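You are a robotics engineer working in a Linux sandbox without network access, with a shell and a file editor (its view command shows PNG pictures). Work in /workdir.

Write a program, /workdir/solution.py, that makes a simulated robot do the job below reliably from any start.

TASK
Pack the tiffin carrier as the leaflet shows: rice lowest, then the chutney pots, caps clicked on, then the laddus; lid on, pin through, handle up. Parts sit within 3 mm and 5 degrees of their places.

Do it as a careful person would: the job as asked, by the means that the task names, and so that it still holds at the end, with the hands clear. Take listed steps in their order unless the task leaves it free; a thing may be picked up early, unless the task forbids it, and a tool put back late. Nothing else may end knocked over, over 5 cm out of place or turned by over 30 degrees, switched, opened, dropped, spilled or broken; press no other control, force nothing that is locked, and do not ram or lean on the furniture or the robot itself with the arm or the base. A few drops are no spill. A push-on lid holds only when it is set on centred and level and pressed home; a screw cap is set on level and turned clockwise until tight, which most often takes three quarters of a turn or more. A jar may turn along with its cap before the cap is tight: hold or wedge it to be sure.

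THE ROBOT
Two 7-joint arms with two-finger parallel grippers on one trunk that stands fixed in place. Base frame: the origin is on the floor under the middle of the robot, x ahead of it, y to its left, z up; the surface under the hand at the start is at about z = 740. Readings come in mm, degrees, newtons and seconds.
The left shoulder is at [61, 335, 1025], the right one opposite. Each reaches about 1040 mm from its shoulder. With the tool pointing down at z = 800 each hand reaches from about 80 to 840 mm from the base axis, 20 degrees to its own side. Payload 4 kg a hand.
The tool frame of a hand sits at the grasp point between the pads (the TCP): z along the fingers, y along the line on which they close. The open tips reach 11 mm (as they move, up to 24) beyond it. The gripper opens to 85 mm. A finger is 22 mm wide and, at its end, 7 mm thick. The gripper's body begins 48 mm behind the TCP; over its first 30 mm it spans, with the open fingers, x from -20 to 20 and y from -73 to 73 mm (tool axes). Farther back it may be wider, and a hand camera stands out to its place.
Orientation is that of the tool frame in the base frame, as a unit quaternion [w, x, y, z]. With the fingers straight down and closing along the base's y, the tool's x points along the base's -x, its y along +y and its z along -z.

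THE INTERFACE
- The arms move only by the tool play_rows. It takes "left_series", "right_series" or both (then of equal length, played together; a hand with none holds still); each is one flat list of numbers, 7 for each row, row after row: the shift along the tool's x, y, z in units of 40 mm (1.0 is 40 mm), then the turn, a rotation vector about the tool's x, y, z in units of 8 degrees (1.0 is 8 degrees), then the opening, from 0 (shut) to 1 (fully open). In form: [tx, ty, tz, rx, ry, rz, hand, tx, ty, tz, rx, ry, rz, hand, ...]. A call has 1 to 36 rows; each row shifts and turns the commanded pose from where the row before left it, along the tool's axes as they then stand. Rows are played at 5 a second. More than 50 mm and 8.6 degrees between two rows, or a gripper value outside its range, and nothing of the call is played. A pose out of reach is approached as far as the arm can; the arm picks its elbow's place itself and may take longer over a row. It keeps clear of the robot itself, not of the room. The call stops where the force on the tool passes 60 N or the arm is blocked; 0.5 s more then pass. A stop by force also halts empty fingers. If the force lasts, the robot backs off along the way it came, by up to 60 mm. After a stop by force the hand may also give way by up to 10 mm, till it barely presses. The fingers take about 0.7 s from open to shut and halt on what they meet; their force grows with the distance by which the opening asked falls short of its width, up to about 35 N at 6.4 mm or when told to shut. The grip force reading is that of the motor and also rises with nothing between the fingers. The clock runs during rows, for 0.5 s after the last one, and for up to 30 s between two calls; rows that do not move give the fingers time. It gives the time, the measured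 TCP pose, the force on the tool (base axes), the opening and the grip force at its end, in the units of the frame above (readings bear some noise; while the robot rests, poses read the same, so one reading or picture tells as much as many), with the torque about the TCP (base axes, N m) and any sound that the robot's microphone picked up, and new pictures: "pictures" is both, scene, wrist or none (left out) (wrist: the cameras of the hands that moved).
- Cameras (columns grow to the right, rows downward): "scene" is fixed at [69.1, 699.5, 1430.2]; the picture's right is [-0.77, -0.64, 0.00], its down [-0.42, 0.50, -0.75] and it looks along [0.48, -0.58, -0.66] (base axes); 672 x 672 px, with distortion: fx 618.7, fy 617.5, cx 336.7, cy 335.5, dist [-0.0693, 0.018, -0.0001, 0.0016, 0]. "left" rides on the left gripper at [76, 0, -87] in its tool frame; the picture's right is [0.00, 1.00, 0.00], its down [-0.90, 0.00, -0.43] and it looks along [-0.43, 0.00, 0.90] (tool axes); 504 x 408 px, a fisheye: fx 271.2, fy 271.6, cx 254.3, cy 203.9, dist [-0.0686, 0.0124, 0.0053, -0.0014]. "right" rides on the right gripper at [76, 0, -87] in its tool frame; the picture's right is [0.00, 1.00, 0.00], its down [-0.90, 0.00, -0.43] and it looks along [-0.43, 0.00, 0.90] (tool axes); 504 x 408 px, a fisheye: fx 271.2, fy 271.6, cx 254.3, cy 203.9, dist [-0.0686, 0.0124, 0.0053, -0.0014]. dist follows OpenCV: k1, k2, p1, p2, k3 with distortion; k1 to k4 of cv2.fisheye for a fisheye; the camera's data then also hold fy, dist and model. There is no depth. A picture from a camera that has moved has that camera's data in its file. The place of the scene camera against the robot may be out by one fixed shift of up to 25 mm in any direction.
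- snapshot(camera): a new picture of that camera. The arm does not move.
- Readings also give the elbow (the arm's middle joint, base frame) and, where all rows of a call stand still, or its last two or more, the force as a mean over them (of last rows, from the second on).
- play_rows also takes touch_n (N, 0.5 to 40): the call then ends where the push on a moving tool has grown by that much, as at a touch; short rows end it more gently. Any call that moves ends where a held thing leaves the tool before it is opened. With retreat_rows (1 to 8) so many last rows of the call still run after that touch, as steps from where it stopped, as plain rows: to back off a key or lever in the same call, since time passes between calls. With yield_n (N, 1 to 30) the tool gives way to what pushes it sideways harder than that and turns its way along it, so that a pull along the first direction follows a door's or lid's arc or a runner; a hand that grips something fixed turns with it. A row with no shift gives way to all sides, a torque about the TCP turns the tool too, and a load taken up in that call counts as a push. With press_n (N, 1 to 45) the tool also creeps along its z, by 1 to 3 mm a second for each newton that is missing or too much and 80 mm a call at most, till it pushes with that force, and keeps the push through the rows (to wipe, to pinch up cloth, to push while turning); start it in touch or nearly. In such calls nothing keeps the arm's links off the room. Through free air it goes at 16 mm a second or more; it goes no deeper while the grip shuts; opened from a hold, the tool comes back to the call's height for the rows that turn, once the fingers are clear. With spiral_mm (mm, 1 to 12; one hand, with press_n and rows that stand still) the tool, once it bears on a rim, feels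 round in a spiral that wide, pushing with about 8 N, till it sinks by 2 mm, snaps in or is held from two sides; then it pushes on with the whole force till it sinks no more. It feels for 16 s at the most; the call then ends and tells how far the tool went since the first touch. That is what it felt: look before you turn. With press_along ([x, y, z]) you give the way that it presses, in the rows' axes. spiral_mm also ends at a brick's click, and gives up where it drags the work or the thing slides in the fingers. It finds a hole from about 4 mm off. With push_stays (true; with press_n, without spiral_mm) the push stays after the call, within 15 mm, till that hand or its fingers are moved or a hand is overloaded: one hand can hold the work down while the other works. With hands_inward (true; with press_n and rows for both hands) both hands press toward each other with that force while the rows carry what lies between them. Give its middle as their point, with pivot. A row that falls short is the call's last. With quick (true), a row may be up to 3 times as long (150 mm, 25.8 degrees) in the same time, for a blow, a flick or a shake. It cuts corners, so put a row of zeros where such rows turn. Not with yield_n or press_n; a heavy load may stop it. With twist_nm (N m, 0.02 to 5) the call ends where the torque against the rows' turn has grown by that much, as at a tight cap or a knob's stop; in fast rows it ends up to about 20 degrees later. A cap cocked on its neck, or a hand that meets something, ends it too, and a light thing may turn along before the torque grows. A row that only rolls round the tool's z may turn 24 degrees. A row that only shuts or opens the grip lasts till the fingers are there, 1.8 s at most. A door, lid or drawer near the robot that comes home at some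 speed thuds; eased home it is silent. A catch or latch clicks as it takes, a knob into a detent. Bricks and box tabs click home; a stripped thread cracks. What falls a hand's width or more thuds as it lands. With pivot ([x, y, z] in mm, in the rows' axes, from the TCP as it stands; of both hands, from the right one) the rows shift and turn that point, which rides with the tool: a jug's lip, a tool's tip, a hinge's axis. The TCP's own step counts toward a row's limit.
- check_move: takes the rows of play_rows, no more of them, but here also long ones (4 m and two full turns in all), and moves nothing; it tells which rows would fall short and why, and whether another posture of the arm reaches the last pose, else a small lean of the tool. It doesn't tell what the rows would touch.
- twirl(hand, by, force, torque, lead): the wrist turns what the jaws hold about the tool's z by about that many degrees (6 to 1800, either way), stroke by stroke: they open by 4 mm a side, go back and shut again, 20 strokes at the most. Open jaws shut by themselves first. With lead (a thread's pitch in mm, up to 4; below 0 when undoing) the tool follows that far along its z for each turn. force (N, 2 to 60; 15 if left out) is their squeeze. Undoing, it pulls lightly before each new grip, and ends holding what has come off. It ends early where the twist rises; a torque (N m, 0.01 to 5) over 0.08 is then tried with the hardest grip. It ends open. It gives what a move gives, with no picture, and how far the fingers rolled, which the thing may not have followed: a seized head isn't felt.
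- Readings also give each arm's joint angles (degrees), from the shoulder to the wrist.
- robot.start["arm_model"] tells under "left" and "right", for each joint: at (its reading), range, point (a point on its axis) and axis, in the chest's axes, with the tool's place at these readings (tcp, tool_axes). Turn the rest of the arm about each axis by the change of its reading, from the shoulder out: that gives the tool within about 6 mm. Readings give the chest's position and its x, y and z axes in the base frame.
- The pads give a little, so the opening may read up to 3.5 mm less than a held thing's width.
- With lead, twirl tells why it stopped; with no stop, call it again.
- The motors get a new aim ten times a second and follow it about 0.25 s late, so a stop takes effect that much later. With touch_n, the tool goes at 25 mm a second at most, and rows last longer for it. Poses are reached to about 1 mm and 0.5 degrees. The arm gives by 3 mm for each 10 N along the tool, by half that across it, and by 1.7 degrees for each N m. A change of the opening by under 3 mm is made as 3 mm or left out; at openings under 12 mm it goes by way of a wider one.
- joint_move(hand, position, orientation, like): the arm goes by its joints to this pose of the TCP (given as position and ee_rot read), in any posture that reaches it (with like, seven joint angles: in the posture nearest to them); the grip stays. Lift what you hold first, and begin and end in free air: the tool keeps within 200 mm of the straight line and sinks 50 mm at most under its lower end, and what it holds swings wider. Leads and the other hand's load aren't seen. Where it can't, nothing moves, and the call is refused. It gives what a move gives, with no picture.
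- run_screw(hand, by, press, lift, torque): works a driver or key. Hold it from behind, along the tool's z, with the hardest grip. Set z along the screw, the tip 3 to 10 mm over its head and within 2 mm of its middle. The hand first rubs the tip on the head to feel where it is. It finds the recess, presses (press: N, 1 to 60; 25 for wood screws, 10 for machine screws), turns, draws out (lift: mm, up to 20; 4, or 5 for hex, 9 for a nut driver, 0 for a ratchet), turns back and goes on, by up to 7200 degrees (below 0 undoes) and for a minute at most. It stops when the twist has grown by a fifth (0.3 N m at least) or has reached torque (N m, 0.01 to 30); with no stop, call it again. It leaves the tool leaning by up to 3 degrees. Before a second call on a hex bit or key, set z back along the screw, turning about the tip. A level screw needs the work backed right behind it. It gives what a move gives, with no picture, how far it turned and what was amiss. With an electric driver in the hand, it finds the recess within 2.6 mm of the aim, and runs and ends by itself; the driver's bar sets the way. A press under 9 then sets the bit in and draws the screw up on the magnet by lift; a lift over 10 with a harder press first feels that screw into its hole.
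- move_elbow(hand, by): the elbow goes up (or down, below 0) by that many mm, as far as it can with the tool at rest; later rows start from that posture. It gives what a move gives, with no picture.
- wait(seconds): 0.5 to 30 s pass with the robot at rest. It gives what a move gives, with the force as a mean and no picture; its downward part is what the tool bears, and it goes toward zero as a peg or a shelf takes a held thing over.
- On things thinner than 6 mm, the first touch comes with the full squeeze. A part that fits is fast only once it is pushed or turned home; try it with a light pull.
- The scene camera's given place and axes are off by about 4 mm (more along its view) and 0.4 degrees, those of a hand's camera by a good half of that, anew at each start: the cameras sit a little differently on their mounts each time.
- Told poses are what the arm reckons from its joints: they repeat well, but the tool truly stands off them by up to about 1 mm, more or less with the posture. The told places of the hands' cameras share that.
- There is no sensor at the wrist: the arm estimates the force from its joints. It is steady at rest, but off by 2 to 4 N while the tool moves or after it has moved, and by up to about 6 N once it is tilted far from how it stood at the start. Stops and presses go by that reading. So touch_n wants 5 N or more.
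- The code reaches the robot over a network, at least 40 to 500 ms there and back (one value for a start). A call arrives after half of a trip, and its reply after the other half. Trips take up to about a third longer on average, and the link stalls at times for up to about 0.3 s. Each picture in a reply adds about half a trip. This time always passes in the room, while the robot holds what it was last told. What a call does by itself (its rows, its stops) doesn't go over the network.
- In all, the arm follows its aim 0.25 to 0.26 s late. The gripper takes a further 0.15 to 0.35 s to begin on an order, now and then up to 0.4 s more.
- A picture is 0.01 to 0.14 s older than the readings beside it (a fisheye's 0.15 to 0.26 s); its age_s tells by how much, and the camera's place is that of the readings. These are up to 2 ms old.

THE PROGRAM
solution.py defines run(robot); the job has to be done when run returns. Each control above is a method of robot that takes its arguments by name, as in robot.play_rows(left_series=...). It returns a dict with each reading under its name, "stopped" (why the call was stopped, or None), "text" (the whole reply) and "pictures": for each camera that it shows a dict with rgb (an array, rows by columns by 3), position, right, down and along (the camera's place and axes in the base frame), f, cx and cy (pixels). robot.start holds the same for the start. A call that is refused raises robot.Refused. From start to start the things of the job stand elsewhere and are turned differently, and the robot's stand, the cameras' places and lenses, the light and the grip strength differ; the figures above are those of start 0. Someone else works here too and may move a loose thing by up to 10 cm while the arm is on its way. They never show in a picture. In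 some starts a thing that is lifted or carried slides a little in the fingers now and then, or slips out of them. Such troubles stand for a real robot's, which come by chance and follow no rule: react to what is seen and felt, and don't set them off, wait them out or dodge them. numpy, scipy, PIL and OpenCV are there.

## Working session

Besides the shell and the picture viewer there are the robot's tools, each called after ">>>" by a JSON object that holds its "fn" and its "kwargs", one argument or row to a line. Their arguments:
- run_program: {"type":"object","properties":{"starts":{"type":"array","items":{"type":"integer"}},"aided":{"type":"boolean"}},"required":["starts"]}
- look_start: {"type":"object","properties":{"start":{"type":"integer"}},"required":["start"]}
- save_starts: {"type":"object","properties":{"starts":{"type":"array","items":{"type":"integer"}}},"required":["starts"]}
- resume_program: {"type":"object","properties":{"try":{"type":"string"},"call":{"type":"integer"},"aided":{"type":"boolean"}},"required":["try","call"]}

Start 0 reads:
clock: 0.0
left_position: [441.5, 127.8, 1100.3]
left_ee_rot: [-0.001, 0.0, 1.0, 0.0]
left_force: [0.0, 0.0, 0.0]
left_torque: [0.0, 0.0, 0.0]
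left_grip_width: 85.2
left_finger_force: 0.1
left_joint angles: [12.2, 17.9, -22.4, 76.5, 6.7, 87.0, 145.9]
left_elbow: [184.8, 309.0, 1426.0]
right_position: [465.9, -280.5, 1027.1]
right_ee_rot: [0.001, -0.002, 1.0, -0.001]
right_force: [0.0, 0.0, 0.0]
right_torque: [0.0, 0.0, 0.0]
right_grip_width: 85.2
right_finger_force: 0.0
right_joint angles: [-40.8, 38.3, -83.6, 91.1, 38.3, 85.2, 135.3]
right_elbow: [247.0, -505.2, 1359.0]
chest position: [-0.1, -0.1, 1024.5]
chest axes: [[1.0, 0.0004, 0.0], [-0.0004, 1.0, 0.0], [0.0, 0.0, 1.0]]
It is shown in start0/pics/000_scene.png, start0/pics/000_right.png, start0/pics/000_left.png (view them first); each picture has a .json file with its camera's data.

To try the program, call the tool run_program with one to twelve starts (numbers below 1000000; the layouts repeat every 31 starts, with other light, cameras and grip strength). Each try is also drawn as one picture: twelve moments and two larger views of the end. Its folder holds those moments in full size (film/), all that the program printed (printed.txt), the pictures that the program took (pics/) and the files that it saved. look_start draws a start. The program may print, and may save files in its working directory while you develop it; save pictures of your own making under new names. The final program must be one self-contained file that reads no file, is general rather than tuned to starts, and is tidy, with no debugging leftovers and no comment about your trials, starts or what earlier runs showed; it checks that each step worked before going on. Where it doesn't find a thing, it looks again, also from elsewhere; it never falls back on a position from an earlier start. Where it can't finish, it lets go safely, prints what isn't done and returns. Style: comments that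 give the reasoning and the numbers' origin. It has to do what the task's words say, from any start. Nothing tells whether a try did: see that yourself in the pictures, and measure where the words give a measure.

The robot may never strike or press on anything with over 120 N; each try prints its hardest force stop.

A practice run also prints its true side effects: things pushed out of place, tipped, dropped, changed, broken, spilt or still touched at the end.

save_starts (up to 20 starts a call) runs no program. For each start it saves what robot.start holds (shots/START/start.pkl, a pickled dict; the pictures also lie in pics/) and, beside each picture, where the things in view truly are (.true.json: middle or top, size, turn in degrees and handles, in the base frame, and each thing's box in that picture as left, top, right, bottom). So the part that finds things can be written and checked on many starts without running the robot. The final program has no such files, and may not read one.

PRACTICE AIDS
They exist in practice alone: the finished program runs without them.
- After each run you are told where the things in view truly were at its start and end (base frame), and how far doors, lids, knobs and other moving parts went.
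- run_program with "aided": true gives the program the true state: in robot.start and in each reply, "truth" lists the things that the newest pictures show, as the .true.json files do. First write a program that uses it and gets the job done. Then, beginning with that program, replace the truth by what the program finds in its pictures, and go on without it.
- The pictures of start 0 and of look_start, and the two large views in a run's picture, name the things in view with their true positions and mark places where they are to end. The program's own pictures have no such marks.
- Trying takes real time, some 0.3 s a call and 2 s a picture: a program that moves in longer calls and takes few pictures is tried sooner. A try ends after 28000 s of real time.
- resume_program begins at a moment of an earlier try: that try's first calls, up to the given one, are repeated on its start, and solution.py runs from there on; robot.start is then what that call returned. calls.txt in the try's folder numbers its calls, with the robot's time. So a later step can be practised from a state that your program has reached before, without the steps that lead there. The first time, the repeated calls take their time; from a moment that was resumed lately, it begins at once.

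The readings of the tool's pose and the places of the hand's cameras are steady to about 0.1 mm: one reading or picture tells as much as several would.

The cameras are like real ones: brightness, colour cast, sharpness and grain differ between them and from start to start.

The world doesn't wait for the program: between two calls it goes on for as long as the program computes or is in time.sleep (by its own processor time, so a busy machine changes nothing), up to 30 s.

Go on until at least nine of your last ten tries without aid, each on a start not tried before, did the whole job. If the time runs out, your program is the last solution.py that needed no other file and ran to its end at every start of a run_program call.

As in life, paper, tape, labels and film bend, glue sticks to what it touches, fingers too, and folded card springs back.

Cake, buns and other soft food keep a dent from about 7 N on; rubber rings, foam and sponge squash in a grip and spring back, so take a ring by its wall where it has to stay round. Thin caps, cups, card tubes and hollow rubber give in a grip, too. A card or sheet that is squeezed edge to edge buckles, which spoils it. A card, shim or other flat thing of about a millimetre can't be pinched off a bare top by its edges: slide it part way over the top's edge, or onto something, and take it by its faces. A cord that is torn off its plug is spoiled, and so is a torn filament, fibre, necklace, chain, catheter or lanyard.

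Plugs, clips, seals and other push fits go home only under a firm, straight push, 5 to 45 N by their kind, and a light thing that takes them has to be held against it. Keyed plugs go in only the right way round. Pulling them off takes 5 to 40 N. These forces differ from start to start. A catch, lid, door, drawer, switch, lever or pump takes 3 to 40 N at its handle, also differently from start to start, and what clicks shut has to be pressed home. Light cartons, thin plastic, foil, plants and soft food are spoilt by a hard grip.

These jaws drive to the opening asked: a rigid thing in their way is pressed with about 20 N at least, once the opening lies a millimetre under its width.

```bash
cd /workdir; ls -laR . | head -50; cat start0/pics/*.json; nproc; free -g; python3 -V; python3 -c "import cv2, scipy, numpy; print(cv2.__version__, scipy.__version__, numpy.__version__)"
```

```text
.:
total 16
drwxr-xr-x  4 agent agent 4096 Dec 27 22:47 .
drwxr-xr-x 22 root  root  4096 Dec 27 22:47 ..
drwxr-xr-x  2 agent agent 4096 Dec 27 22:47 pics
drwxr-xr-x  3 agent agent 4096 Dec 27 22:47 start0

./pics:
total 8
drwxr-xr-x 2 agent agent 4096 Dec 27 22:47 .
drwxr-xr-x 4 agent agent 4096 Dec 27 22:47 ..

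./start0:
total 12
drwxr-xr-x 3 agent agent 4096 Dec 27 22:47 .
drwxr-xr-x 4 agent agent 4096 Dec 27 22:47 ..
drwxr-xr-x 2 agent agent 4096 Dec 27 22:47 pics

./start0/pics:
total 1320
drwxr-xr-x 2 agent agent   4096 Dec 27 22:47 .
drwxr-xr-x 3 agent agent   4096 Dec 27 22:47 ..
-rw-r--r-- 1 agent agent    269 Jan  1  1970 000_left.json
-rw-r--r-- 1 agent agent 335269 Jan  1  1970 000_left.png
-rw-r--r-- 1 agent agent    272 Jan  1  1970 000_right.json
-rw-r--r-- 1 agent agent 334062 Jan  1  1970 000_right.png
-rw-r--r-- 1 agent agent    274 Jan  1  1970 000_scene.json
-rw-r--r-- 1 agent agent 656201 Jan  1  1970 000_scene.png
{"position": [366.3, 128.7, 1187.1], "right": [-0.0017, 1.0, 0.0008], "down": [0.9029, 0.0012, 0.4299], "along": [0.4299, 0.0015, -0.9029], "f": 271.2, "cx": 254.3, "cy": 203.9, "fy": 271.6, "dist": [-0.0686, 0.0124, 0.0053, -0.0014], "model": "fisheye", "age_s": 0.23}{"position": [389.6, -281.3, 1114.7], "right": [-0.0053, 1.0, -0.0011], "down": [0.9012, 0.0053, 0.4332], "along": [0.4332, 0.0014, -0.9013], "f": 271.2, "cx": 254.3, "cy": 203.9, "fy": 271.6, "dist": [-0.0686, 0.0124, 0.0053, -0.0014], "model": "fisheye", "age_s": 0.247}{"position": [69.1, 699.5, 1430.2], "right": [-0.7663, -0.6425, 0.0], "down": [-0.4226, 0.5039, -0.7533], "along": [0.4841, -0.5773, -0.6576], "f": 618.7, "cx": 336.7, "cy": 335.5, "fy": 617.5, "dist": [-0.0693, 0.018, -0.0001, 0.0016, 0], "model": "radial", "age_s": 0.066}2
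               total        used        free      shared  buff/cache   available
Mem:               3           0           3           0           0           3
Swap:              0           0           0
Python 3.13.15
4.12.0 1.16.1 2.3.5
```

View /workdir/start0/pics/000_scene.png

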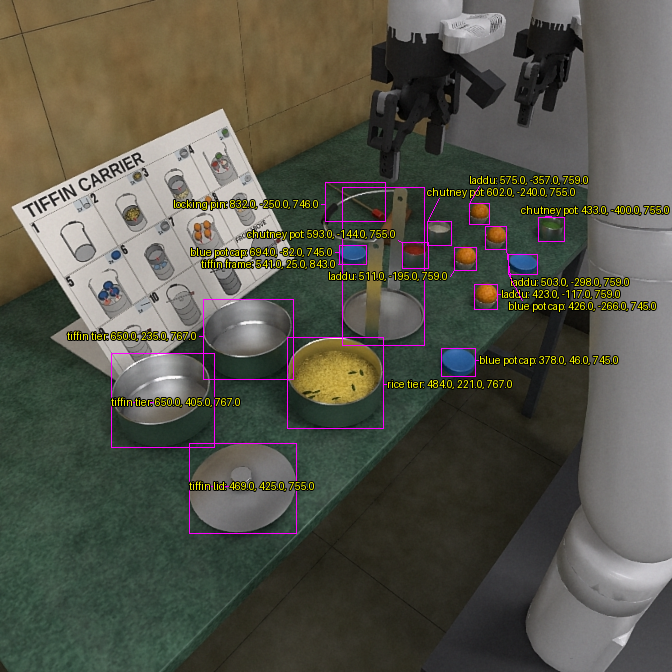

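View /workdir/start0/pics/000_right.png

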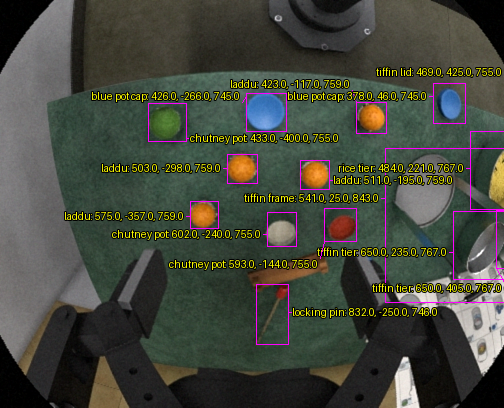

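View /workdir/start0/pics/000_left.png

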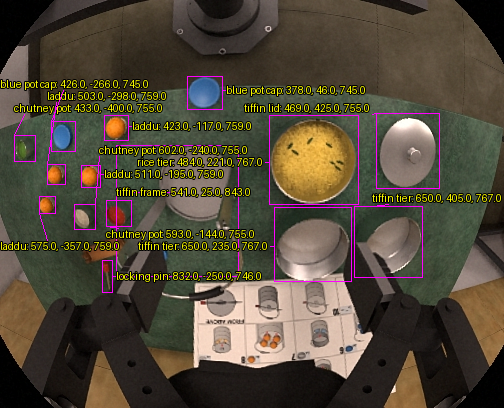

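>>> {"fn": "save_starts", "kwargs": {
  "starts": [0,1,2,3,4,5,6,7,8,9,10,11,12,13,14,15]
}}

```text
shots/0: start.pkl, pics/000_scene.true.json, pics/000_right.true.json, pics/000_left.true.json
shots/1: start.pkl, pics/000_scene.true.json, pics/000_right.true.json, pics/000_left.true.json
shots/2: start.pkl, pics/000_scene.true.json, pics/000_right.true.json, pics/000_left.true.json
shots/3: start.pkl, pics/000_scene.true.json, pics/000_right.true.json, pics/000_left.true.json
shots/4: start.pkl, pics/000_scene.true.json, pics/000_right.true.json, pics/000_left.true.json
shots/5: start.pkl, pics/000_scene.true.json, pics/000_right.true.json, pics/000_left.true.json
shots/6: start.pkl, pics/000_scene.true.json, pics/000_right.true.json, pics/000_left.true.json
shots/7: start.pkl, pics/000_scene.true.json, pics/000_right.true.json, pics/000_left.true.json
shots/8: start.pkl, pics/000_scene.true.json, pics/000_right.true.json, pics/000_left.true.json
shots/9: start.pkl, pics/000_scene.true.json, pics/000_right.true.json, pics/000_left.true.json
shots/10: start.pkl, pics/000_scene.true.json, pics/000_right.true.json, pics/000_left.true.json
shots/11: start.pkl, pics/000_scene.true.json, pics/000_right.true.json, pics/000_left.true.json
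shots/12: start.pkl, pics/000_scene.true.json, pics/000_right.true.json, pics/000_left.true.json
shots/13: start.pkl, pics/000_scene.true.json, pics/000_right.true.json, pics/000_left.true.json
shots/14: start.pkl, pics/000_scene.true.json, pics/000_right.true.json, pics/000_left.true.json
shots/15: start.pkl, pics/000_scene.true.json, pics/000_right.true.json, pics/000_left.true.json
```

>>> {"fn": "save_starts", "kwargs": {
  "starts": [16,17,18,19,20,21,22,23,24,25,26,27,28,29,30]
}}

```text
shots/16: start.pkl, pics/000_scene.true.json, pics/000_right.true.json, pics/000_left.true.json
shots/17: start.pkl, pics/000_scene.true.json, pics/000_right.true.json, pics/000_left.true.json
shots/18: start.pkl, pics/000_scene.true.json, pics/000_right.true.json, pics/000_left.true.json
shots/19: start.pkl, pics/000_scene.true.json, pics/000_right.true.json, pics/000_left.true.json
shots/20: start.pkl, pics/000_scene.true.json, pics/000_right.true.json, pics/000_left.true.json
shots/21: start.pkl, pics/000_scene.true.json, pics/000_right.true.json, pics/000_left.true.json
shots/22: start.pkl, pics/000_scene.true.json, pics/000_right.true.json, pics/000_left.true.json
shots/23: start.pkl, pics/000_scene.true.json, pics/000_right.true.json, pics/000_left.true.json
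shots/24: start.pkl, pics/000_scene.true.json, pics/000_right.true.json, pics/000_left.true.json
shots/25: start.pkl, pics/000_scene.true.json, pics/000_right.true.json, pics/000_left.true.json
shots/26: start.pkl, pics/000_scene.true.json, pics/000_right.true.json, pics/000_left.true.json
shots/27: start.pkl, pics/000_scene.true.json, pics/000_right.true.json, pics/000_left.true.json
shots/28: start.pkl, pics/000_scene.true.json, pics/000_right.true.json, pics/000_left.true.json
shots/29: start.pkl, pics/000_scene.true.json, pics/000_right.true.json, pics/000_left.true.json
shots/30: start.pkl, pics/000_scene.true.json, pics/000_right.true.json, pics/000_left.true.json
```

```bash
cd /workdir; ls -R shots/0; cat shots/0/pics/000_scene.true.json; python3 -c "
import pickle
d=pickle.load(open('shots/0/start.pkl','rb'))
for k,v in d.items():
    if k=='pictures':
        for c,p in v.items(): print(c,{a:(b if a!='rgb' else b.shape) for a,b in p.items()})
    else: print(k,':',v)
"
```

```text
shots/0:
pics
start.pkl

shots/0/pics:
000_left.json
000_left.png
000_left.true.json
000_right.json
000_right.png
000_right.true.json
000_scene.json
000_scene.png
000_scene.true.json
{"time_s": 0.0, "things": [{"name": "tiffin frame", "centre": [541.0, 25.0, 843.0], "size": [149.0, 142.0, 207.0], "yaw": -68.0, "tilt": 0, "foot_top_z": [740.0, 947.0], "box": [342, 187, 424, 345]}, {"name": "rice tier", "centre": [484.0, 221.0, 767.0], "size": [138.0, 138.0, 55.0], "yaw": -100.0, "tilt": 0, "foot_top_z": [740.0, 795.0], "box": [287, 337, 383, 428]}, {"name": "tiffin tier", "centre": [650.0, 235.0, 767.0], "size": [138.0, 138.0, 55.0], "yaw": -90.0, "tilt": 0, "foot_top_z": [740.0, 795.0], "box": [203, 299, 293, 379]}, {"name": "tiffin tier", "centre": [650.0, 405.0, 767.0], "size": [138.0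, 138.0, 55.0], "yaw": -90.0, "tilt": 0, "foot_top_z": [740.0, 795.0], "box": [111, 353, 214, 447]}, {"name": "chutney pot", "centre": [433.0, -400.0, 755.0], "size": [46.0, 46.0, 30.0], "yaw": -136.0, "tilt": 0, "foot_top_z": [740.0, 770.0], "box": [538, 217, 564, 241]}, {"name": "chutney pot", "centre": [593.0, -144.0, 755.0], "size": [46.0, 46.0, 30.0], "yaw": 180.0, "tilt": 0, "foot_top_z": [740.0, 770.0], "box": [402, 242, 428, 268]}, {"name": "chutney pot", "centre": [602.0, -240.0, 755.0], "size": [46.0, 46.0, 30.0], "yaw": -132.0, "tilt": 0, "foot_top_z": [740.0, 770.0], "box": [427, 221, 451, 245]}, {"name": "laddu", "centre": [423.0, -117.0, 759.0], "size": [41.0, 39.0, 39.0], "yaw": -32.0, "tilt": 0, "foot_top_z": [740.0, 779.0], "box": [474, 284, 497, 309]}, {"name": "laddu", "centre": [511.0, -195.0, 759.0], "size": [41.0, 39.0, 39.0], "yaw": 76.0, "tilt": 0, "foot_top_z": [740.0, 779.0], "box": [454, 247, 476, 270]}, {"name": "laddu", "centre": [575.0, -357.0, 759.0], "size": [41.0, 39.0, 39.0], "yaw": 78.0, "tilt": 0, "foot_top_z": [740.0, 779.0], "box": [469, 203, 489, 224]}, {"name": "laddu", "centre": [503.0, -298.0, 759.0], "size": [41.0, 39.0, 39.0], "yaw": 54.0, "tilt": 0, "foot_top_z": [740.0, 779.0], "box": [485, 226, 506, 249]}, {"name": "tiffin lid", "centre": [469.0, 425.0, 755.0], "size": [138.0, 138.0, 30.0], "yaw": -46.0, "tilt": 0, "foot_top_z": [740.0, 770.0], "box": [189, 443, 296, 533]}, {"name": "locking pin", "centre": [832.0, -250.0, 746.0], "size": [208.0, 17.0, 17.0], "yaw": 166.0, "tilt": 95, "foot_top_z": [734.0, 758.0], "box": [325, 182, 385, 221]}, {"name": "blue pot cap", "centre": [694.0, -82.0, 745.0], "size": [53.0, 53.0, 11.0], "yaw": 152.0, "tilt": 0, "foot_top_z": [740.0, 751.0], "box": [339, 245, 366, 264]}, {"name": "blue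 pot cap", "centre": [378.0, 46.0, 745.0], "size": [53.0, 53.0, 11.0], "yaw": 14.0, "tilt": 0, "foot_top_z": [740.0, 751.0], "box": [441, 348, 475, 376]}, {"name": "blue pot cap", "centre": [426.0, -266.0, 745.0], "size": [53.0, 53.0, 11.0], "yaw": 156.0, "tilt": 0, "foot_top_z": [740.0, 751.0], "box": [508, 254, 537, 274]}]}stopped : None
text : clock: 0.0
left_position: [441.5, 127.8, 1100.3]
left_ee_rot: [-0.001, 0.0, 1.0, 0.0]
left_force: [0.0, 0.0, 0.0]
left_torque: [0.0, 0.0, 0.0]
left_grip_width: 85.2
left_finger_force: 0.1
left_joint angles: [12.2, 17.9, -22.4, 76.5, 6.7, 87.0, 145.9]
left_elbow: [184.8, 309.0, 1426.0]
right_position: [465.9, -280.5, 1027.1]
right_ee_rot: [0.001, -0.002, 1.0, -0.001]
right_force: [0.0, 0.0, 0.0]
right_torque: [0.0, 0.0, 0.0]
right_grip_width: 85.2
right_finger_force: 0.0
right_joint angles: [-40.8, 38.3, -83.6, 91.1, 38.3, 85.2, 135.3]
right_elbow: [247.0, -505.2, 1359.0]
chest position: [-0.1, -0.1, 1024.5]
chest axes: [[1.0, 0.0004, 0.0], [-0.0004, 1.0, 0.0], [0.0, 0.0, 1.0]]
clock : 0.0
left_position : [441.5, 127.8, 1100.3]
left_ee_rot : [-0.001, 0.0, 1.0, 0.0]
left_force : [0.0, 0.0, 0.0]
left_torque : [0.0, 0.0, 0.0]
left_grip_width : 85.2
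left_finger_force : 0.1
left_joint angles : [12.2, 17.9, -22.4, 76.5, 6.7, 87.0, 145.9]
left_elbow : [184.8, 309.0, 1426.0]
right_position : [465.9, -280.5, 1027.1]
right_ee_rot : [0.001, -0.002, 1.0, -0.001]
right_force : [0.0, 0.0, 0.0]
right_torque : [0.0, 0.0, 0.0]
right_grip_width : 85.2
right_finger_force : 0.0
right_joint angles : [-40.8, 38.3, -83.6, 91.1, 38.3, 85.2, 135.3]
right_elbow : [247.0, -505.2, 1359.0]
chest position : [-0.1, -0.1, 1024.5]
chest axes : [[1.0, 0.0004, 0.0], [-0.0004, 1.0, 0.0], [0.0, 0.0, 1.0]]
scene {'position': array([  69.1,  699.5, 1430.2]), 'right': array([-0.7663, -0.6425,  0.    ]), 'down': array([-0.4226,  0.5039, -0.7533]), 'along': array([ 0.4841, -0.5773, -0.6576]), 'f': 618.7, 'cx': 336.7, 'cy': 335.5, 'fy': 617.5, 'dist': array([-0.0693,  0.018 , -0.0001,  0.0016,  0.    ]), 'model': 'radial', 'age_s': 0.066, 'rgb': (672, 672, 3)}
right {'position': array([ 389.6, -281.3, 1114.7]), 'right': array([-0.0053,  1.    , -0.0011]), 'down': array([0.9012, 0.0053, 0.4332]), 'along': array([ 0.4332,  0.0014, -0.9013]), 'f': 271.2, 'cx': 254.3, 'cy': 203.9, 'fy': 271.6, 'dist': array([-0.0686,  0.0124,  0.0053, -0.0014]), 'model': 'fisheye', 'age_s': 0.247, 'rgb': (408, 504, 3)}
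left {'position': array([ 366.3,  128.7, 1187.1]), 'right': array([-1.7e-03,  1.0e+00,  8.0e-04]), 'down': array([0.9029, 0.0012, 0.4299]), 'along': array([ 0.4299,  0.0015, -0.9029]), 'f': 271.2, 'cx': 254.3, 'cy': 203.9, 'fy': 271.6, 'dist': array([-0.0686,  0.0124,  0.0053, -0.0014]), 'model': 'fisheye', 'age_s': 0.23, 'rgb': (408, 504, 3)}
arm_model : {'left': {'at': [12.22, 17.93, -22.44, 76.46, 6.73, 86.99, 145.95], 'range': [[-175.0, 175.0], [-126.0, 126.0], [-175.0, 175.0], [2.0, 145.0], [-175.0, 175.0], [-117.0, 117.0], [-175.0, 175.0]], 'point': [[60.0, 330.0, -128.4], [61.1, 335.3, 0.0], [125.8, 327.8, 200.2], [185.6, 308.8, 401.1], [354.5, 187.0, 390.6], [442.1, 127.7, 384.9], [441.8, 127.6, 217.4]], 'axis': [[0.0, 0.0, -1.0], [0.2117, 0.9773, 0.0], [0.3009, -0.0652, 0.9514], [0.5506, 0.8265, -0.1175], [0.8275, -0.5589, -0.0539], [0.5597, 0.8287, -0.0005], [-0.0014, 0.0003, -1.0]], 'slides': [False, False, False, False, False, False, False], 'tcp': [441.6, 127.6, 75.4], 'tool_axes': [[-1.0, -0.0003, 0.0014], [-0.0003, 1.0, 0.0003], [-0.0014, 0.0003, -1.0]]}, 'right': {'at': [-40.76, 38.3, -83.62, 91.06, 38.35, 85.18, 135.32], 'range': [[-175.0, 175.0], [-126.0, 126.0], [-175.0, 175.0], [2.0, 145.0], [-175.0, 175.0], [-117.0, 117.0], [-175.0, 175.0]], 'point': [[60.0, -330.0, -128.4], [56.5, -334.1, 0.0], [151.1, -424.0, 165.1], [246.6, -505.4, 334.1], [390.4, -355.0, 320.7], [465.1, -280.4, 311.8], [465.4, -280.6, 144.4]], 'axis': [[0.0, 0.0, 1.0], [0.6528, 0.7575, 0.0], [-0.4695, 0.4046, -0.7847], [-0.5182, 0.5933, 0.616], [-0.7061, -0.7032, 0.0834], [-0.7059, 0.7083, -0.0029], [-0.0024, 0.0017, 1.0]], 'slides': [False, False, False, False, False, False, False], 'tcp': [465.7, -280.8, 2.3], 'tool_axes': [[-1.0, -0.0038, -0.0024], [-0.0037, 1.0, -0.0017], [0.0024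, -0.0017, -1.0]]}}
```

```bash
cd /workdir; mkdir -p dev v; python3 -c "
from PIL import Image
im=Image.open('shots/0/pics/000_scene.png'); im.crop((0,90,340,400)).resize((1360,1240),Image.LANCZOS).save('v/a.png')
im.crop((280,160,600,440)).resize((1280,1120),Image.LANCZOS).save('v/b.png')
ims=[Image.open(f'shots/{i}/pics/000_scene.png') for i in range(1,7)]
W=Image.new('RGB',(672*3,672*2))
for i,m in enumerate(ims): W.paste(m,((i%3)*672,(i//3)*672))
W.save('v/c.png')
"
```

```text
(no output)
```

View /workdir/v/a.png

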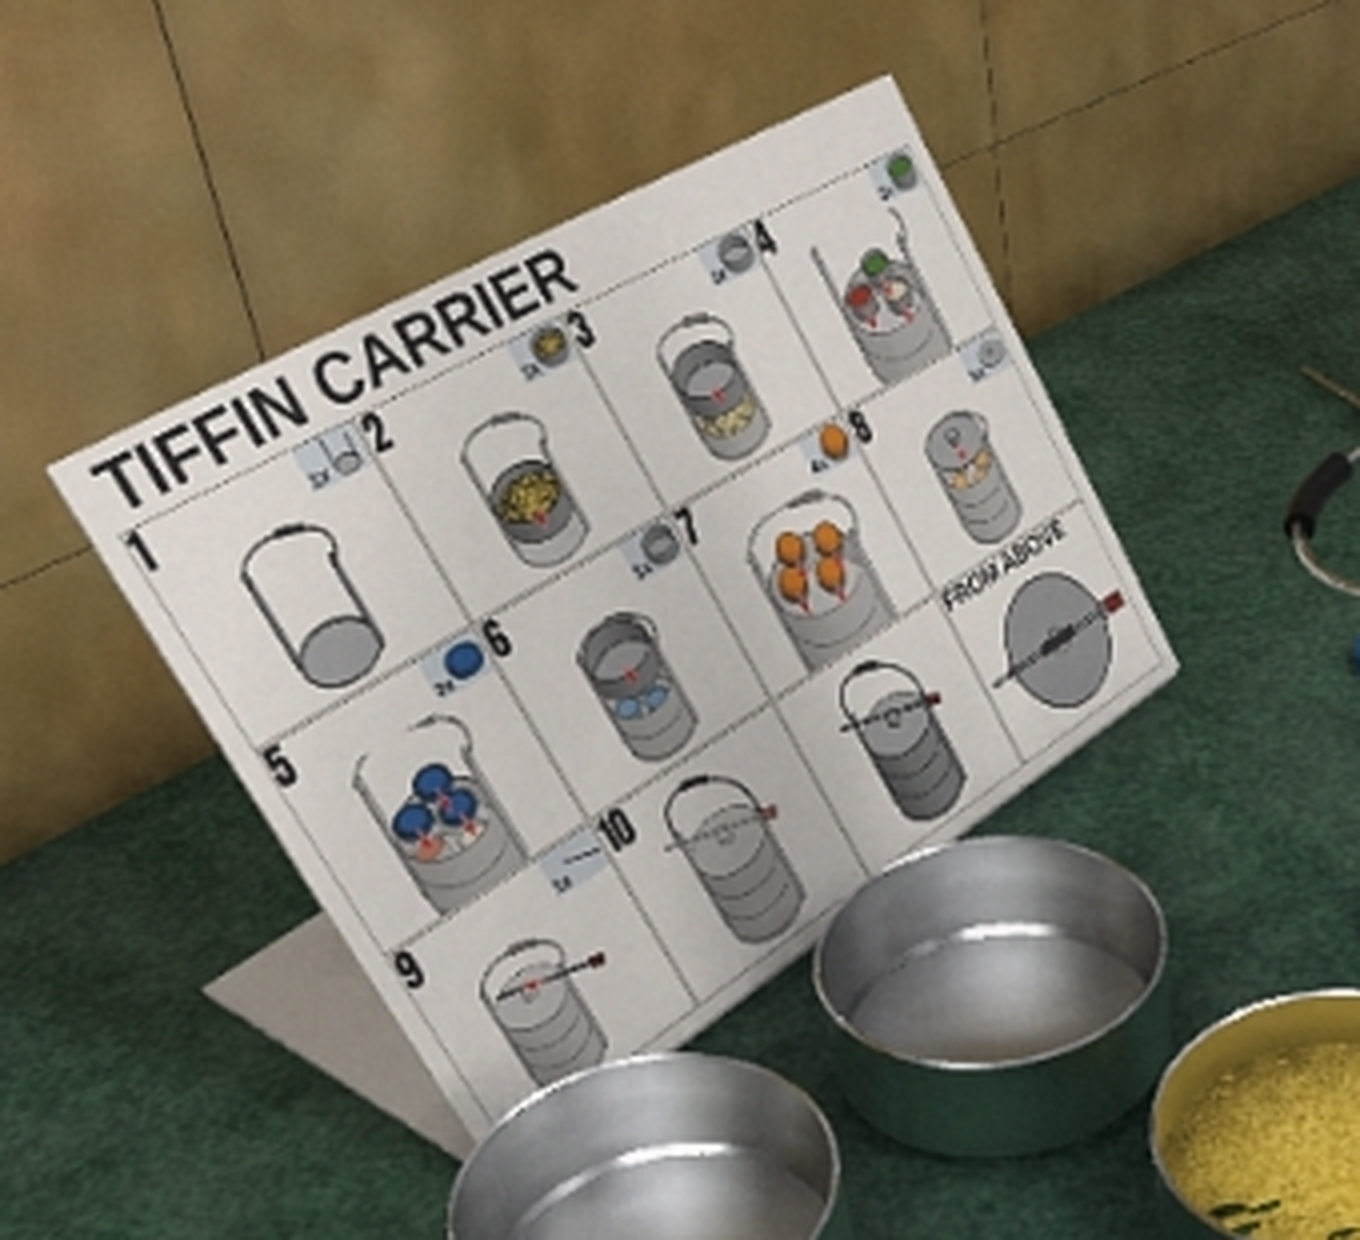

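View /workdir/v/b.png

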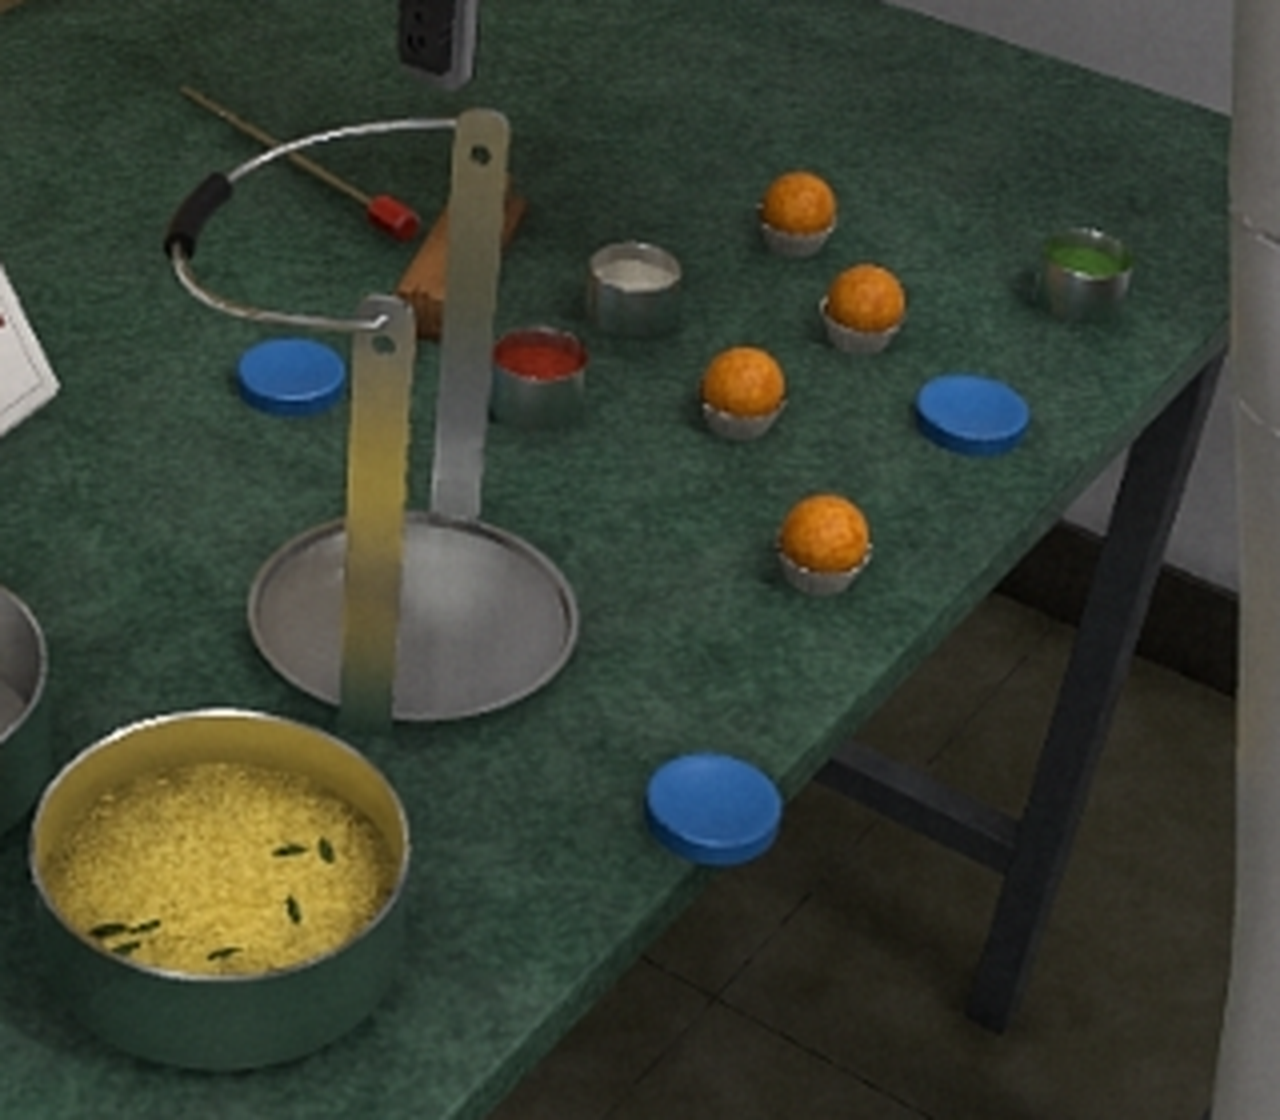

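View /workdir/v/c.png

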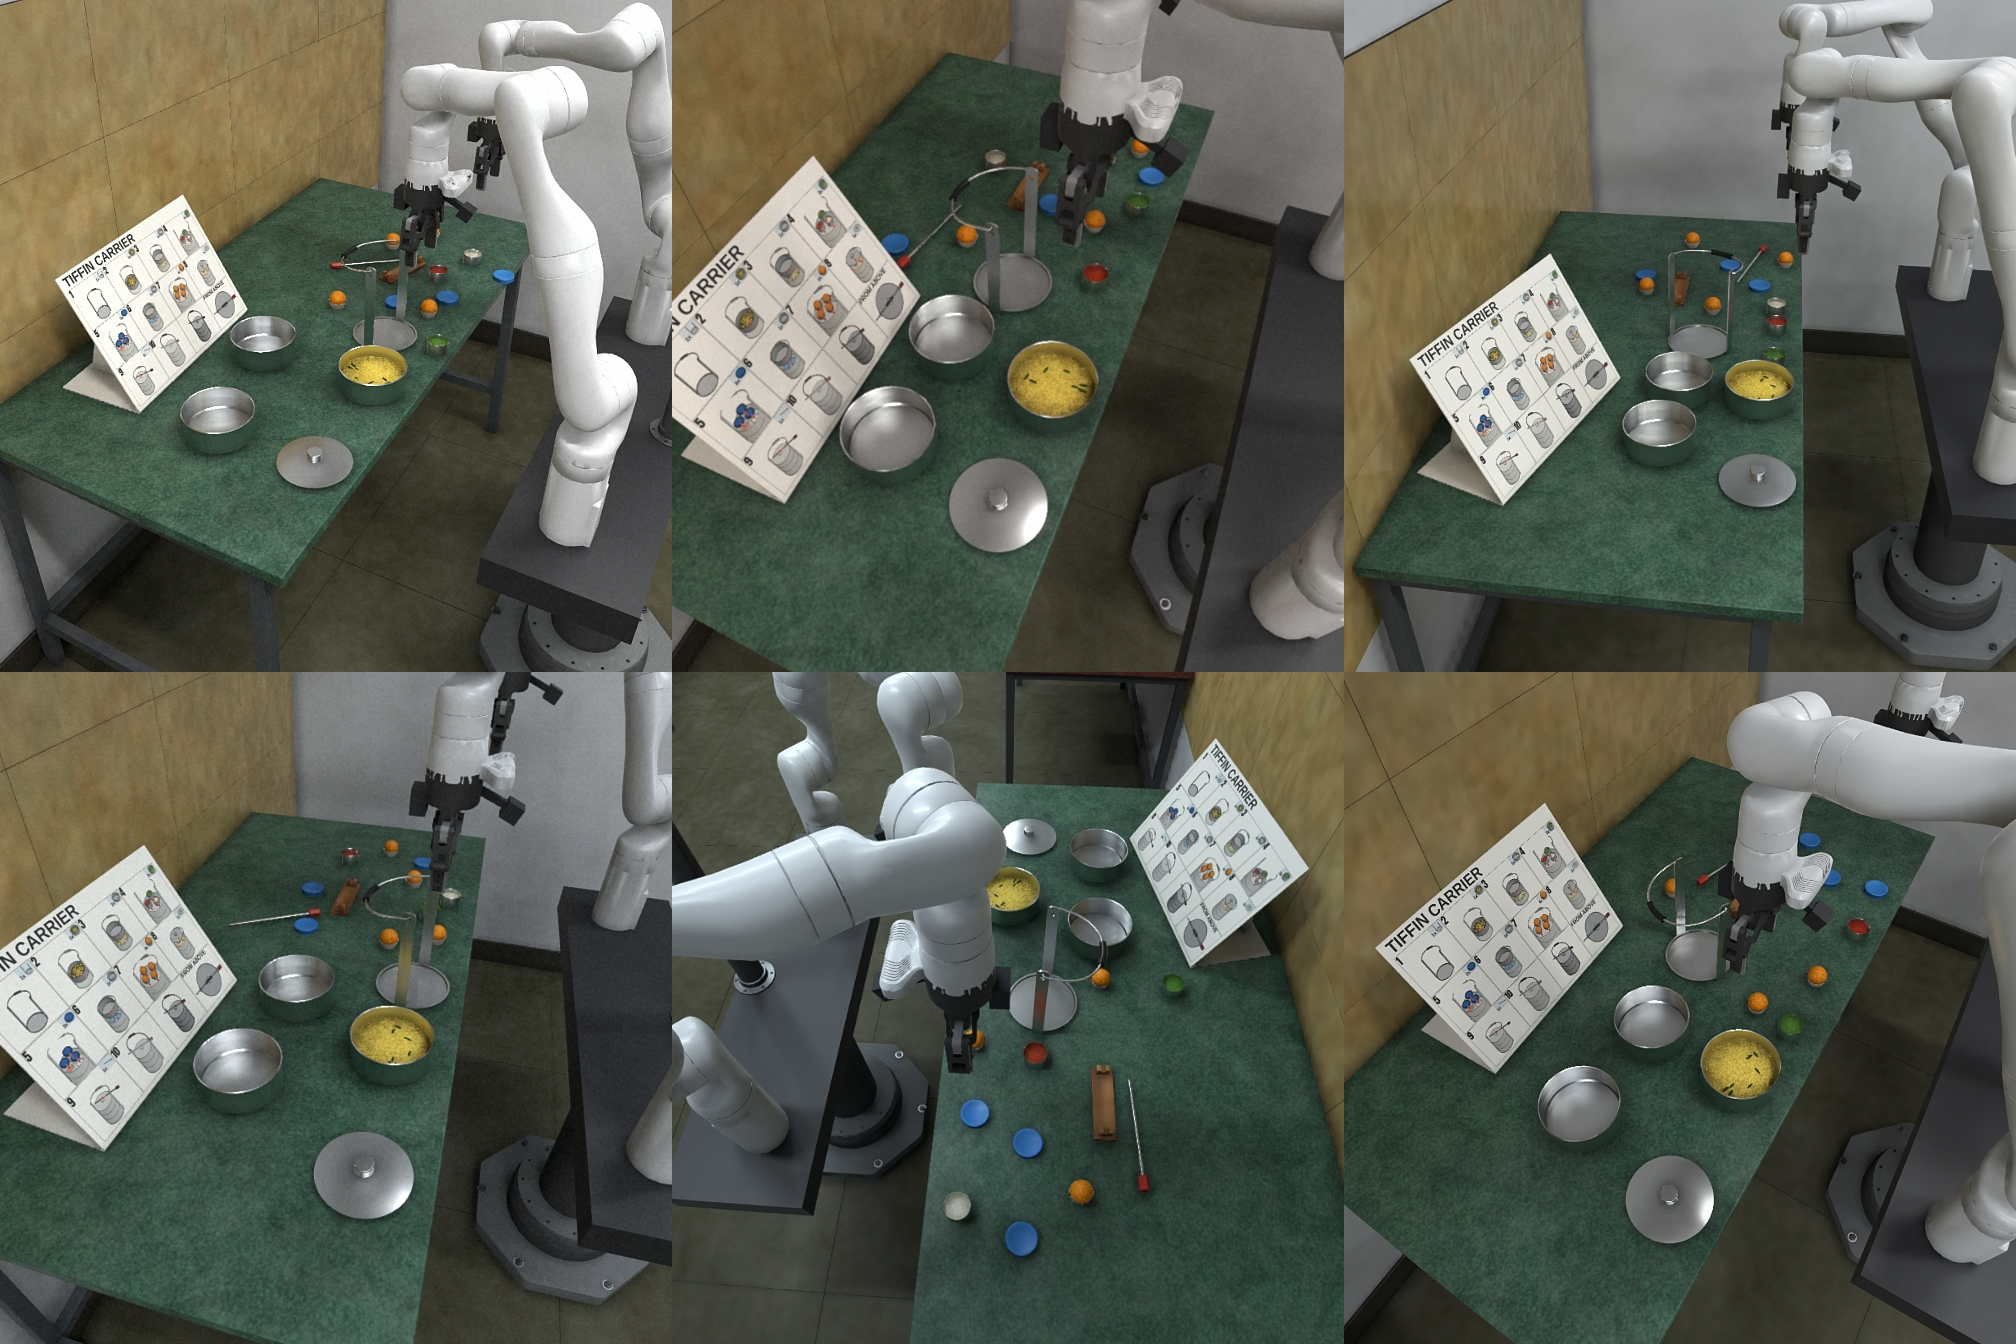

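```bash
cd /workdir; cat > dev/tr.py <<'E'
import json,pickle,glob
def truth(i):
    out=[]
    for c in ('scene','right','left'):
        for t in json.load(open(f'/workdir/shots/{i}/pics/000_{c}.true.json'))['things']:
            if not any(o['name']==t['name'] and o['centre']==t['centre'] for o in out): out.append(t)
    return out
def start(i): return pickle.load(open(f'/workdir/shots/{i}/start.pkl','rb'))
E
python3 -c "
import sys; sys.path.insert(0,'dev')
from tr import *
for i in range(31):
    T=truth(i); s=start(i)
    g=lambda n:[t for t in T if t['name']==n]
    f=g('tiffin frame')[0]; p=g('locking pin')
    print(i,len(T),'fr',[int(x) for x in f['centre']],f['yaw'],f['size'] if f['size']!=[149,142,207] else '','pin',[([int(x) for x in q['centre']],q['yaw'],q['tilt']) for q in p],'rice',[int(x) for x in g('rice tier')[0]['centre'][:2]],[[int(x) for x in t['centre'][:2]] for t in g('tiffin tier')+g('tiffin lid')], s['pictures']['scene']['position'].astype(int), set(t['name'] for t in T)-{'tiffin frame','rice tier','tiffin tier','chutney pot','laddu','tiffin lid','locking pin','blue pot cap'})
import numpy as np
for n in ('chutney pot','laddu','blue pot cap'):
    P=np.array([t['centre'] for i in range(31) for t in truth(i) if t['name']==n]); print(n,len(P),P.min(0),P.max(0), set(tuple(t['size']) for i in range(31) for t in truth(i) if t['name']==n))
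for h in ('left','right'):
    P=np.array([start(i)[h+'_position'] for i in range(31)]);print(h,P.min(0),P.max(0))
    P=np.array([start(i)[h+'_ee_rot'] for i in range(31)]);print(h,P.min(0),P.max(0))
P=np.array([start(i)['chest position'] for i in range(31)]);print(h,P.min(0),P.max(0))
"
```

```text
0 16 fr [541, 25, 843] -68.0  pin [([832, -250, 746], 166.0, 95)] rice [484, 221] [[650, 235], [650, 405], [469, 425]] [  69  699 1430] set()
1 16 fr [573, -39, 843] -93.0  pin [([747, -317, 746], 42.0, 95)] rice [515, 140] [[769, 151], [704, 408], [502, 398]] [ -52 1363 1782] set()
2 16 fr [600, -42, 843] -93.0  pin [([794, -95, 746], 82.0, 5)] rice [452, 154] [[636, 127], [641, 325], [457, 351]] [ 318  641 1581] set()
3 16 fr [649, -23, 843] 157.0  pin [([551, -411, 746], -107.0, 95)] rice [509, 176] [[672, 165], [688, 336], [500, 419]] [ 497 1534 1782] set()
4 16 fr [470, 34, 843] -100.0  pin [([807, -122, 746], -153.0, 95)] rice [477, 229] [[673, 127], [698, 347], [470, 464]] [ 398  890 1445] set()
5 16 fr [558, -32, 843] -97.0  pin [([730, -303, 746], -87.0, 95)] rice [479, 235] [[678, 148], [686, 381], [519, 471]] [ 516 -641 1683] set()
6 16 fr [677, 53, 843] -26.0  pin [([763, -231, 746], 75.0, 95)] rice [473, 264] [[658, 260], [666, 467], [463, 512]] [ 299  722 1644] set()
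7 16 fr [543, 18, 843] -89.0  pin [([573, -391, 746], 173.0, 95)] rice [468, 183] [[702, 150], [674, 396], [482, 369]] [  80 1331 1970] set()
8 16 fr [585, 89, 843] -87.0  pin [([447, -207, 746], 91.0, 95)] rice [466, 272] [[642, 276], [648, 473], [468, 487]] [  44 1047 1663] set()
9 16 fr [596, 58, 843] 87.0  pin [([833, -163, 746], -105.0, 95)] rice [454, 295] [[682, 288], [669, 470], [479, 517]] [ 269  865 1454] set()
10 16 fr [489, -414, 843] -134.0  pin [([552, -804, 750], 129.0, 6)] rice [560, -253] [[717, -372], [849, -227], [702, -129]] [ 686  245 1536] set()
11 16 fr [586, 74, 843] 121.0  pin [([735, -15, 746], -87.0, 95)] rice [457, 286] [[628, 297], [705, 488], [505, 495]] [ 339  793 1549] set()
12 16 fr [637, 45, 843] -102.0  pin [([637, -272, 746], -17.0, 95)] rice [527, 245] [[689, 247], [695, 427], [504, 436]] [ 487 -788 1430] set()
13 16 fr [568, -50, 843] -90.0  pin [([887, -222, 754], 143.0, 108)] rice [441, 138] [[633, 146], [649, 322], [454, 402]] [  72 1070 1575] set()
14 16 fr [605, 113, 843] -95.0  pin [([507, -190, 746], -92.0, 131)] rice [537, 300] [[717, 287], [714, 478], [500, 562]] [ 445  726 1731] set()
15 16 fr [596, -113, 843] -88.0  pin [([690, -314, 751], 103.0, 0)] rice [462, 74] [[640, 98], [677, 279], [501, 283]] [ 436  606 1540] set()
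16 16 fr [519, 59, 843] -70.0  pin [([780, 13, 746], 55.0, 95)] rice [454, 268] [[645, 270], [667, 453], [428, 546]] [ 245 1089 1825] set()
17 16 fr [482, 83, 843] -17.0  pin [([809, -94, 746], 128.0, 95)] rice [459, 300] [[717, 97], [656, 384], [461, 526]] [ 312  915 1447] set()
18 16 fr [610, -36, 843] 5.0  pin [([733, -251, 751], -173.0, 0)] rice [480, 185] [[660, 185], [665, 399], [464, 413]] [ 445  806 1500] set()
19 16 fr [536, 0, 843] 0.0  pin [([540, -266, 746], 20.0, 5)] rice [475, 174] [[682, 184], [649, 376], [463, 365]] [ 370  739 1463] set()
20 16 fr [564, 107, 843] -92.0  pin [([627, -12, 746], -5.0, 95)] rice [479, 332] [[663, 281], [653, 475], [471, 558]] [ 231  739 1652] set()
21 16 fr [659, 60, 843] 93.0  pin [([864, 5, 746], 141.0, 95)] rice [521, 257] [[700, 238], [704, 411], [496, 480]] [ 192  799 1465] set()
22 16 fr [559, -74, 843] 176.0  pin [([789, -448, 757], -175.0, 6)] rice [477, 135] [[657, 145], [652, 329], [474, 344]] [ 380  684 1514] set()
23 16 fr [599, 65, 843] -81.0  pin [([773, -197, 746], -135.0, 49)] rice [474, 275] [[650, 238], [650, 405], [466, 538]] [ 101  857 1488] set()
24 16 fr [603, 45, 843] -91.0  pin [([837, -192, 746], -128.0, 95)] rice [477, 256] [[649, 238], [628, 453], [443, 435]] [ 415  749 1586] set()
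25 16 fr [493, -507, 843] 26.0  pin [([366, -698, 762], -128.0, 0)] rice [539, -266] [[664, -398], [837, -277], [683, -145]] [ 815  138 1573] set()
26 16 fr [558, -83, 843] 127.0  pin [([850, -175, 746], 113.0, 95)] rice [485, 143] [[655, 136], [658, 345], [467, 330]] [  72 -663 1551] set()
27 16 fr [548, -117, 843] -172.0  pin [([760, -141, 746], -84.0, 5)] rice [453, 57] [[734, 77], [679, 287], [480, 283]] [-260  811 2169] set()
28 16 fr [549, -77, 843] 14.0  pin [([743, -381, 746], 176.0, 95)] rice [441, 166] [[641, 125], [629, 315], [451, 351]] [ 187  678 1455] set()
29 16 fr [646, 75, 843] -2.0  pin [([752, -198, 746], -129.0, 95)] rice [459, 258] [[642, 275], [646, 454], [459, 509]] [ 169  791 1517] set()
30 16 fr [568, 50, 843] -90.0  pin [([881, -195, 746], 96.0, 95)] rice [474, 219] [[710, 234], [675, 419], [449, 407]] [ 290  842 1399] set()
chutney pot 93 [ 148. -733.  755.] [877. 131. 755.] {(46.0, 46.0, 30.0)}
laddu 124 [ 203. -793.  759.] [889. 236. 759.] {(41.0, 39.0, 39.0)}
blue pot cap 93 [  95. -789.  745.] [846.  69. 746.] {(53.0, 53.0, 11.0)}
left [ 373.1  -62.5 1007.6] [ 543.6  267.2 1116.4]
left [-0.002 -0.001  1.    -0.001] [0.001 0.    1.    0.001]
right [ 170.  -662.4 1010. ] [ 554.6 -164.4 1116.3]
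right [ 0.    -0.003  1.    -0.001] [0.003 0.001 1.    0.001]
right [-1.0000e-01 -2.0000e-01  1.0245e+03] [2.0000e-01 2.0000e-01 1.0251e+03]
```

```bash
cd /workdir; python3 -c "
from PIL import Image,ImageDraw
def mont(ids,cam,fn,cols,sz):
    W=Image.new('RGB',(sz[0]*cols,sz[1]*((len(ids)+cols-1)//cols)))
    for k,i in enumerate(ids):
        m=Image.open(f'shots/{i}/pics/000_{cam}.png').resize(sz,Image.LANCZOS); ImageDraw.Draw(m).text((4,4),str(i),fill='yellow')
        W.paste(m,((k%cols)*sz[0],(k//cols)*sz[1]))
    W.save(fn)
mont([10,25,13,15,18,22],'scene','v/a.png',3,(672,672))
mont([10,25,13,15,18,22,3,6,9,17,19,27],'right','v/b.png',4,(504,408))
"
```

```text
(no output)
```

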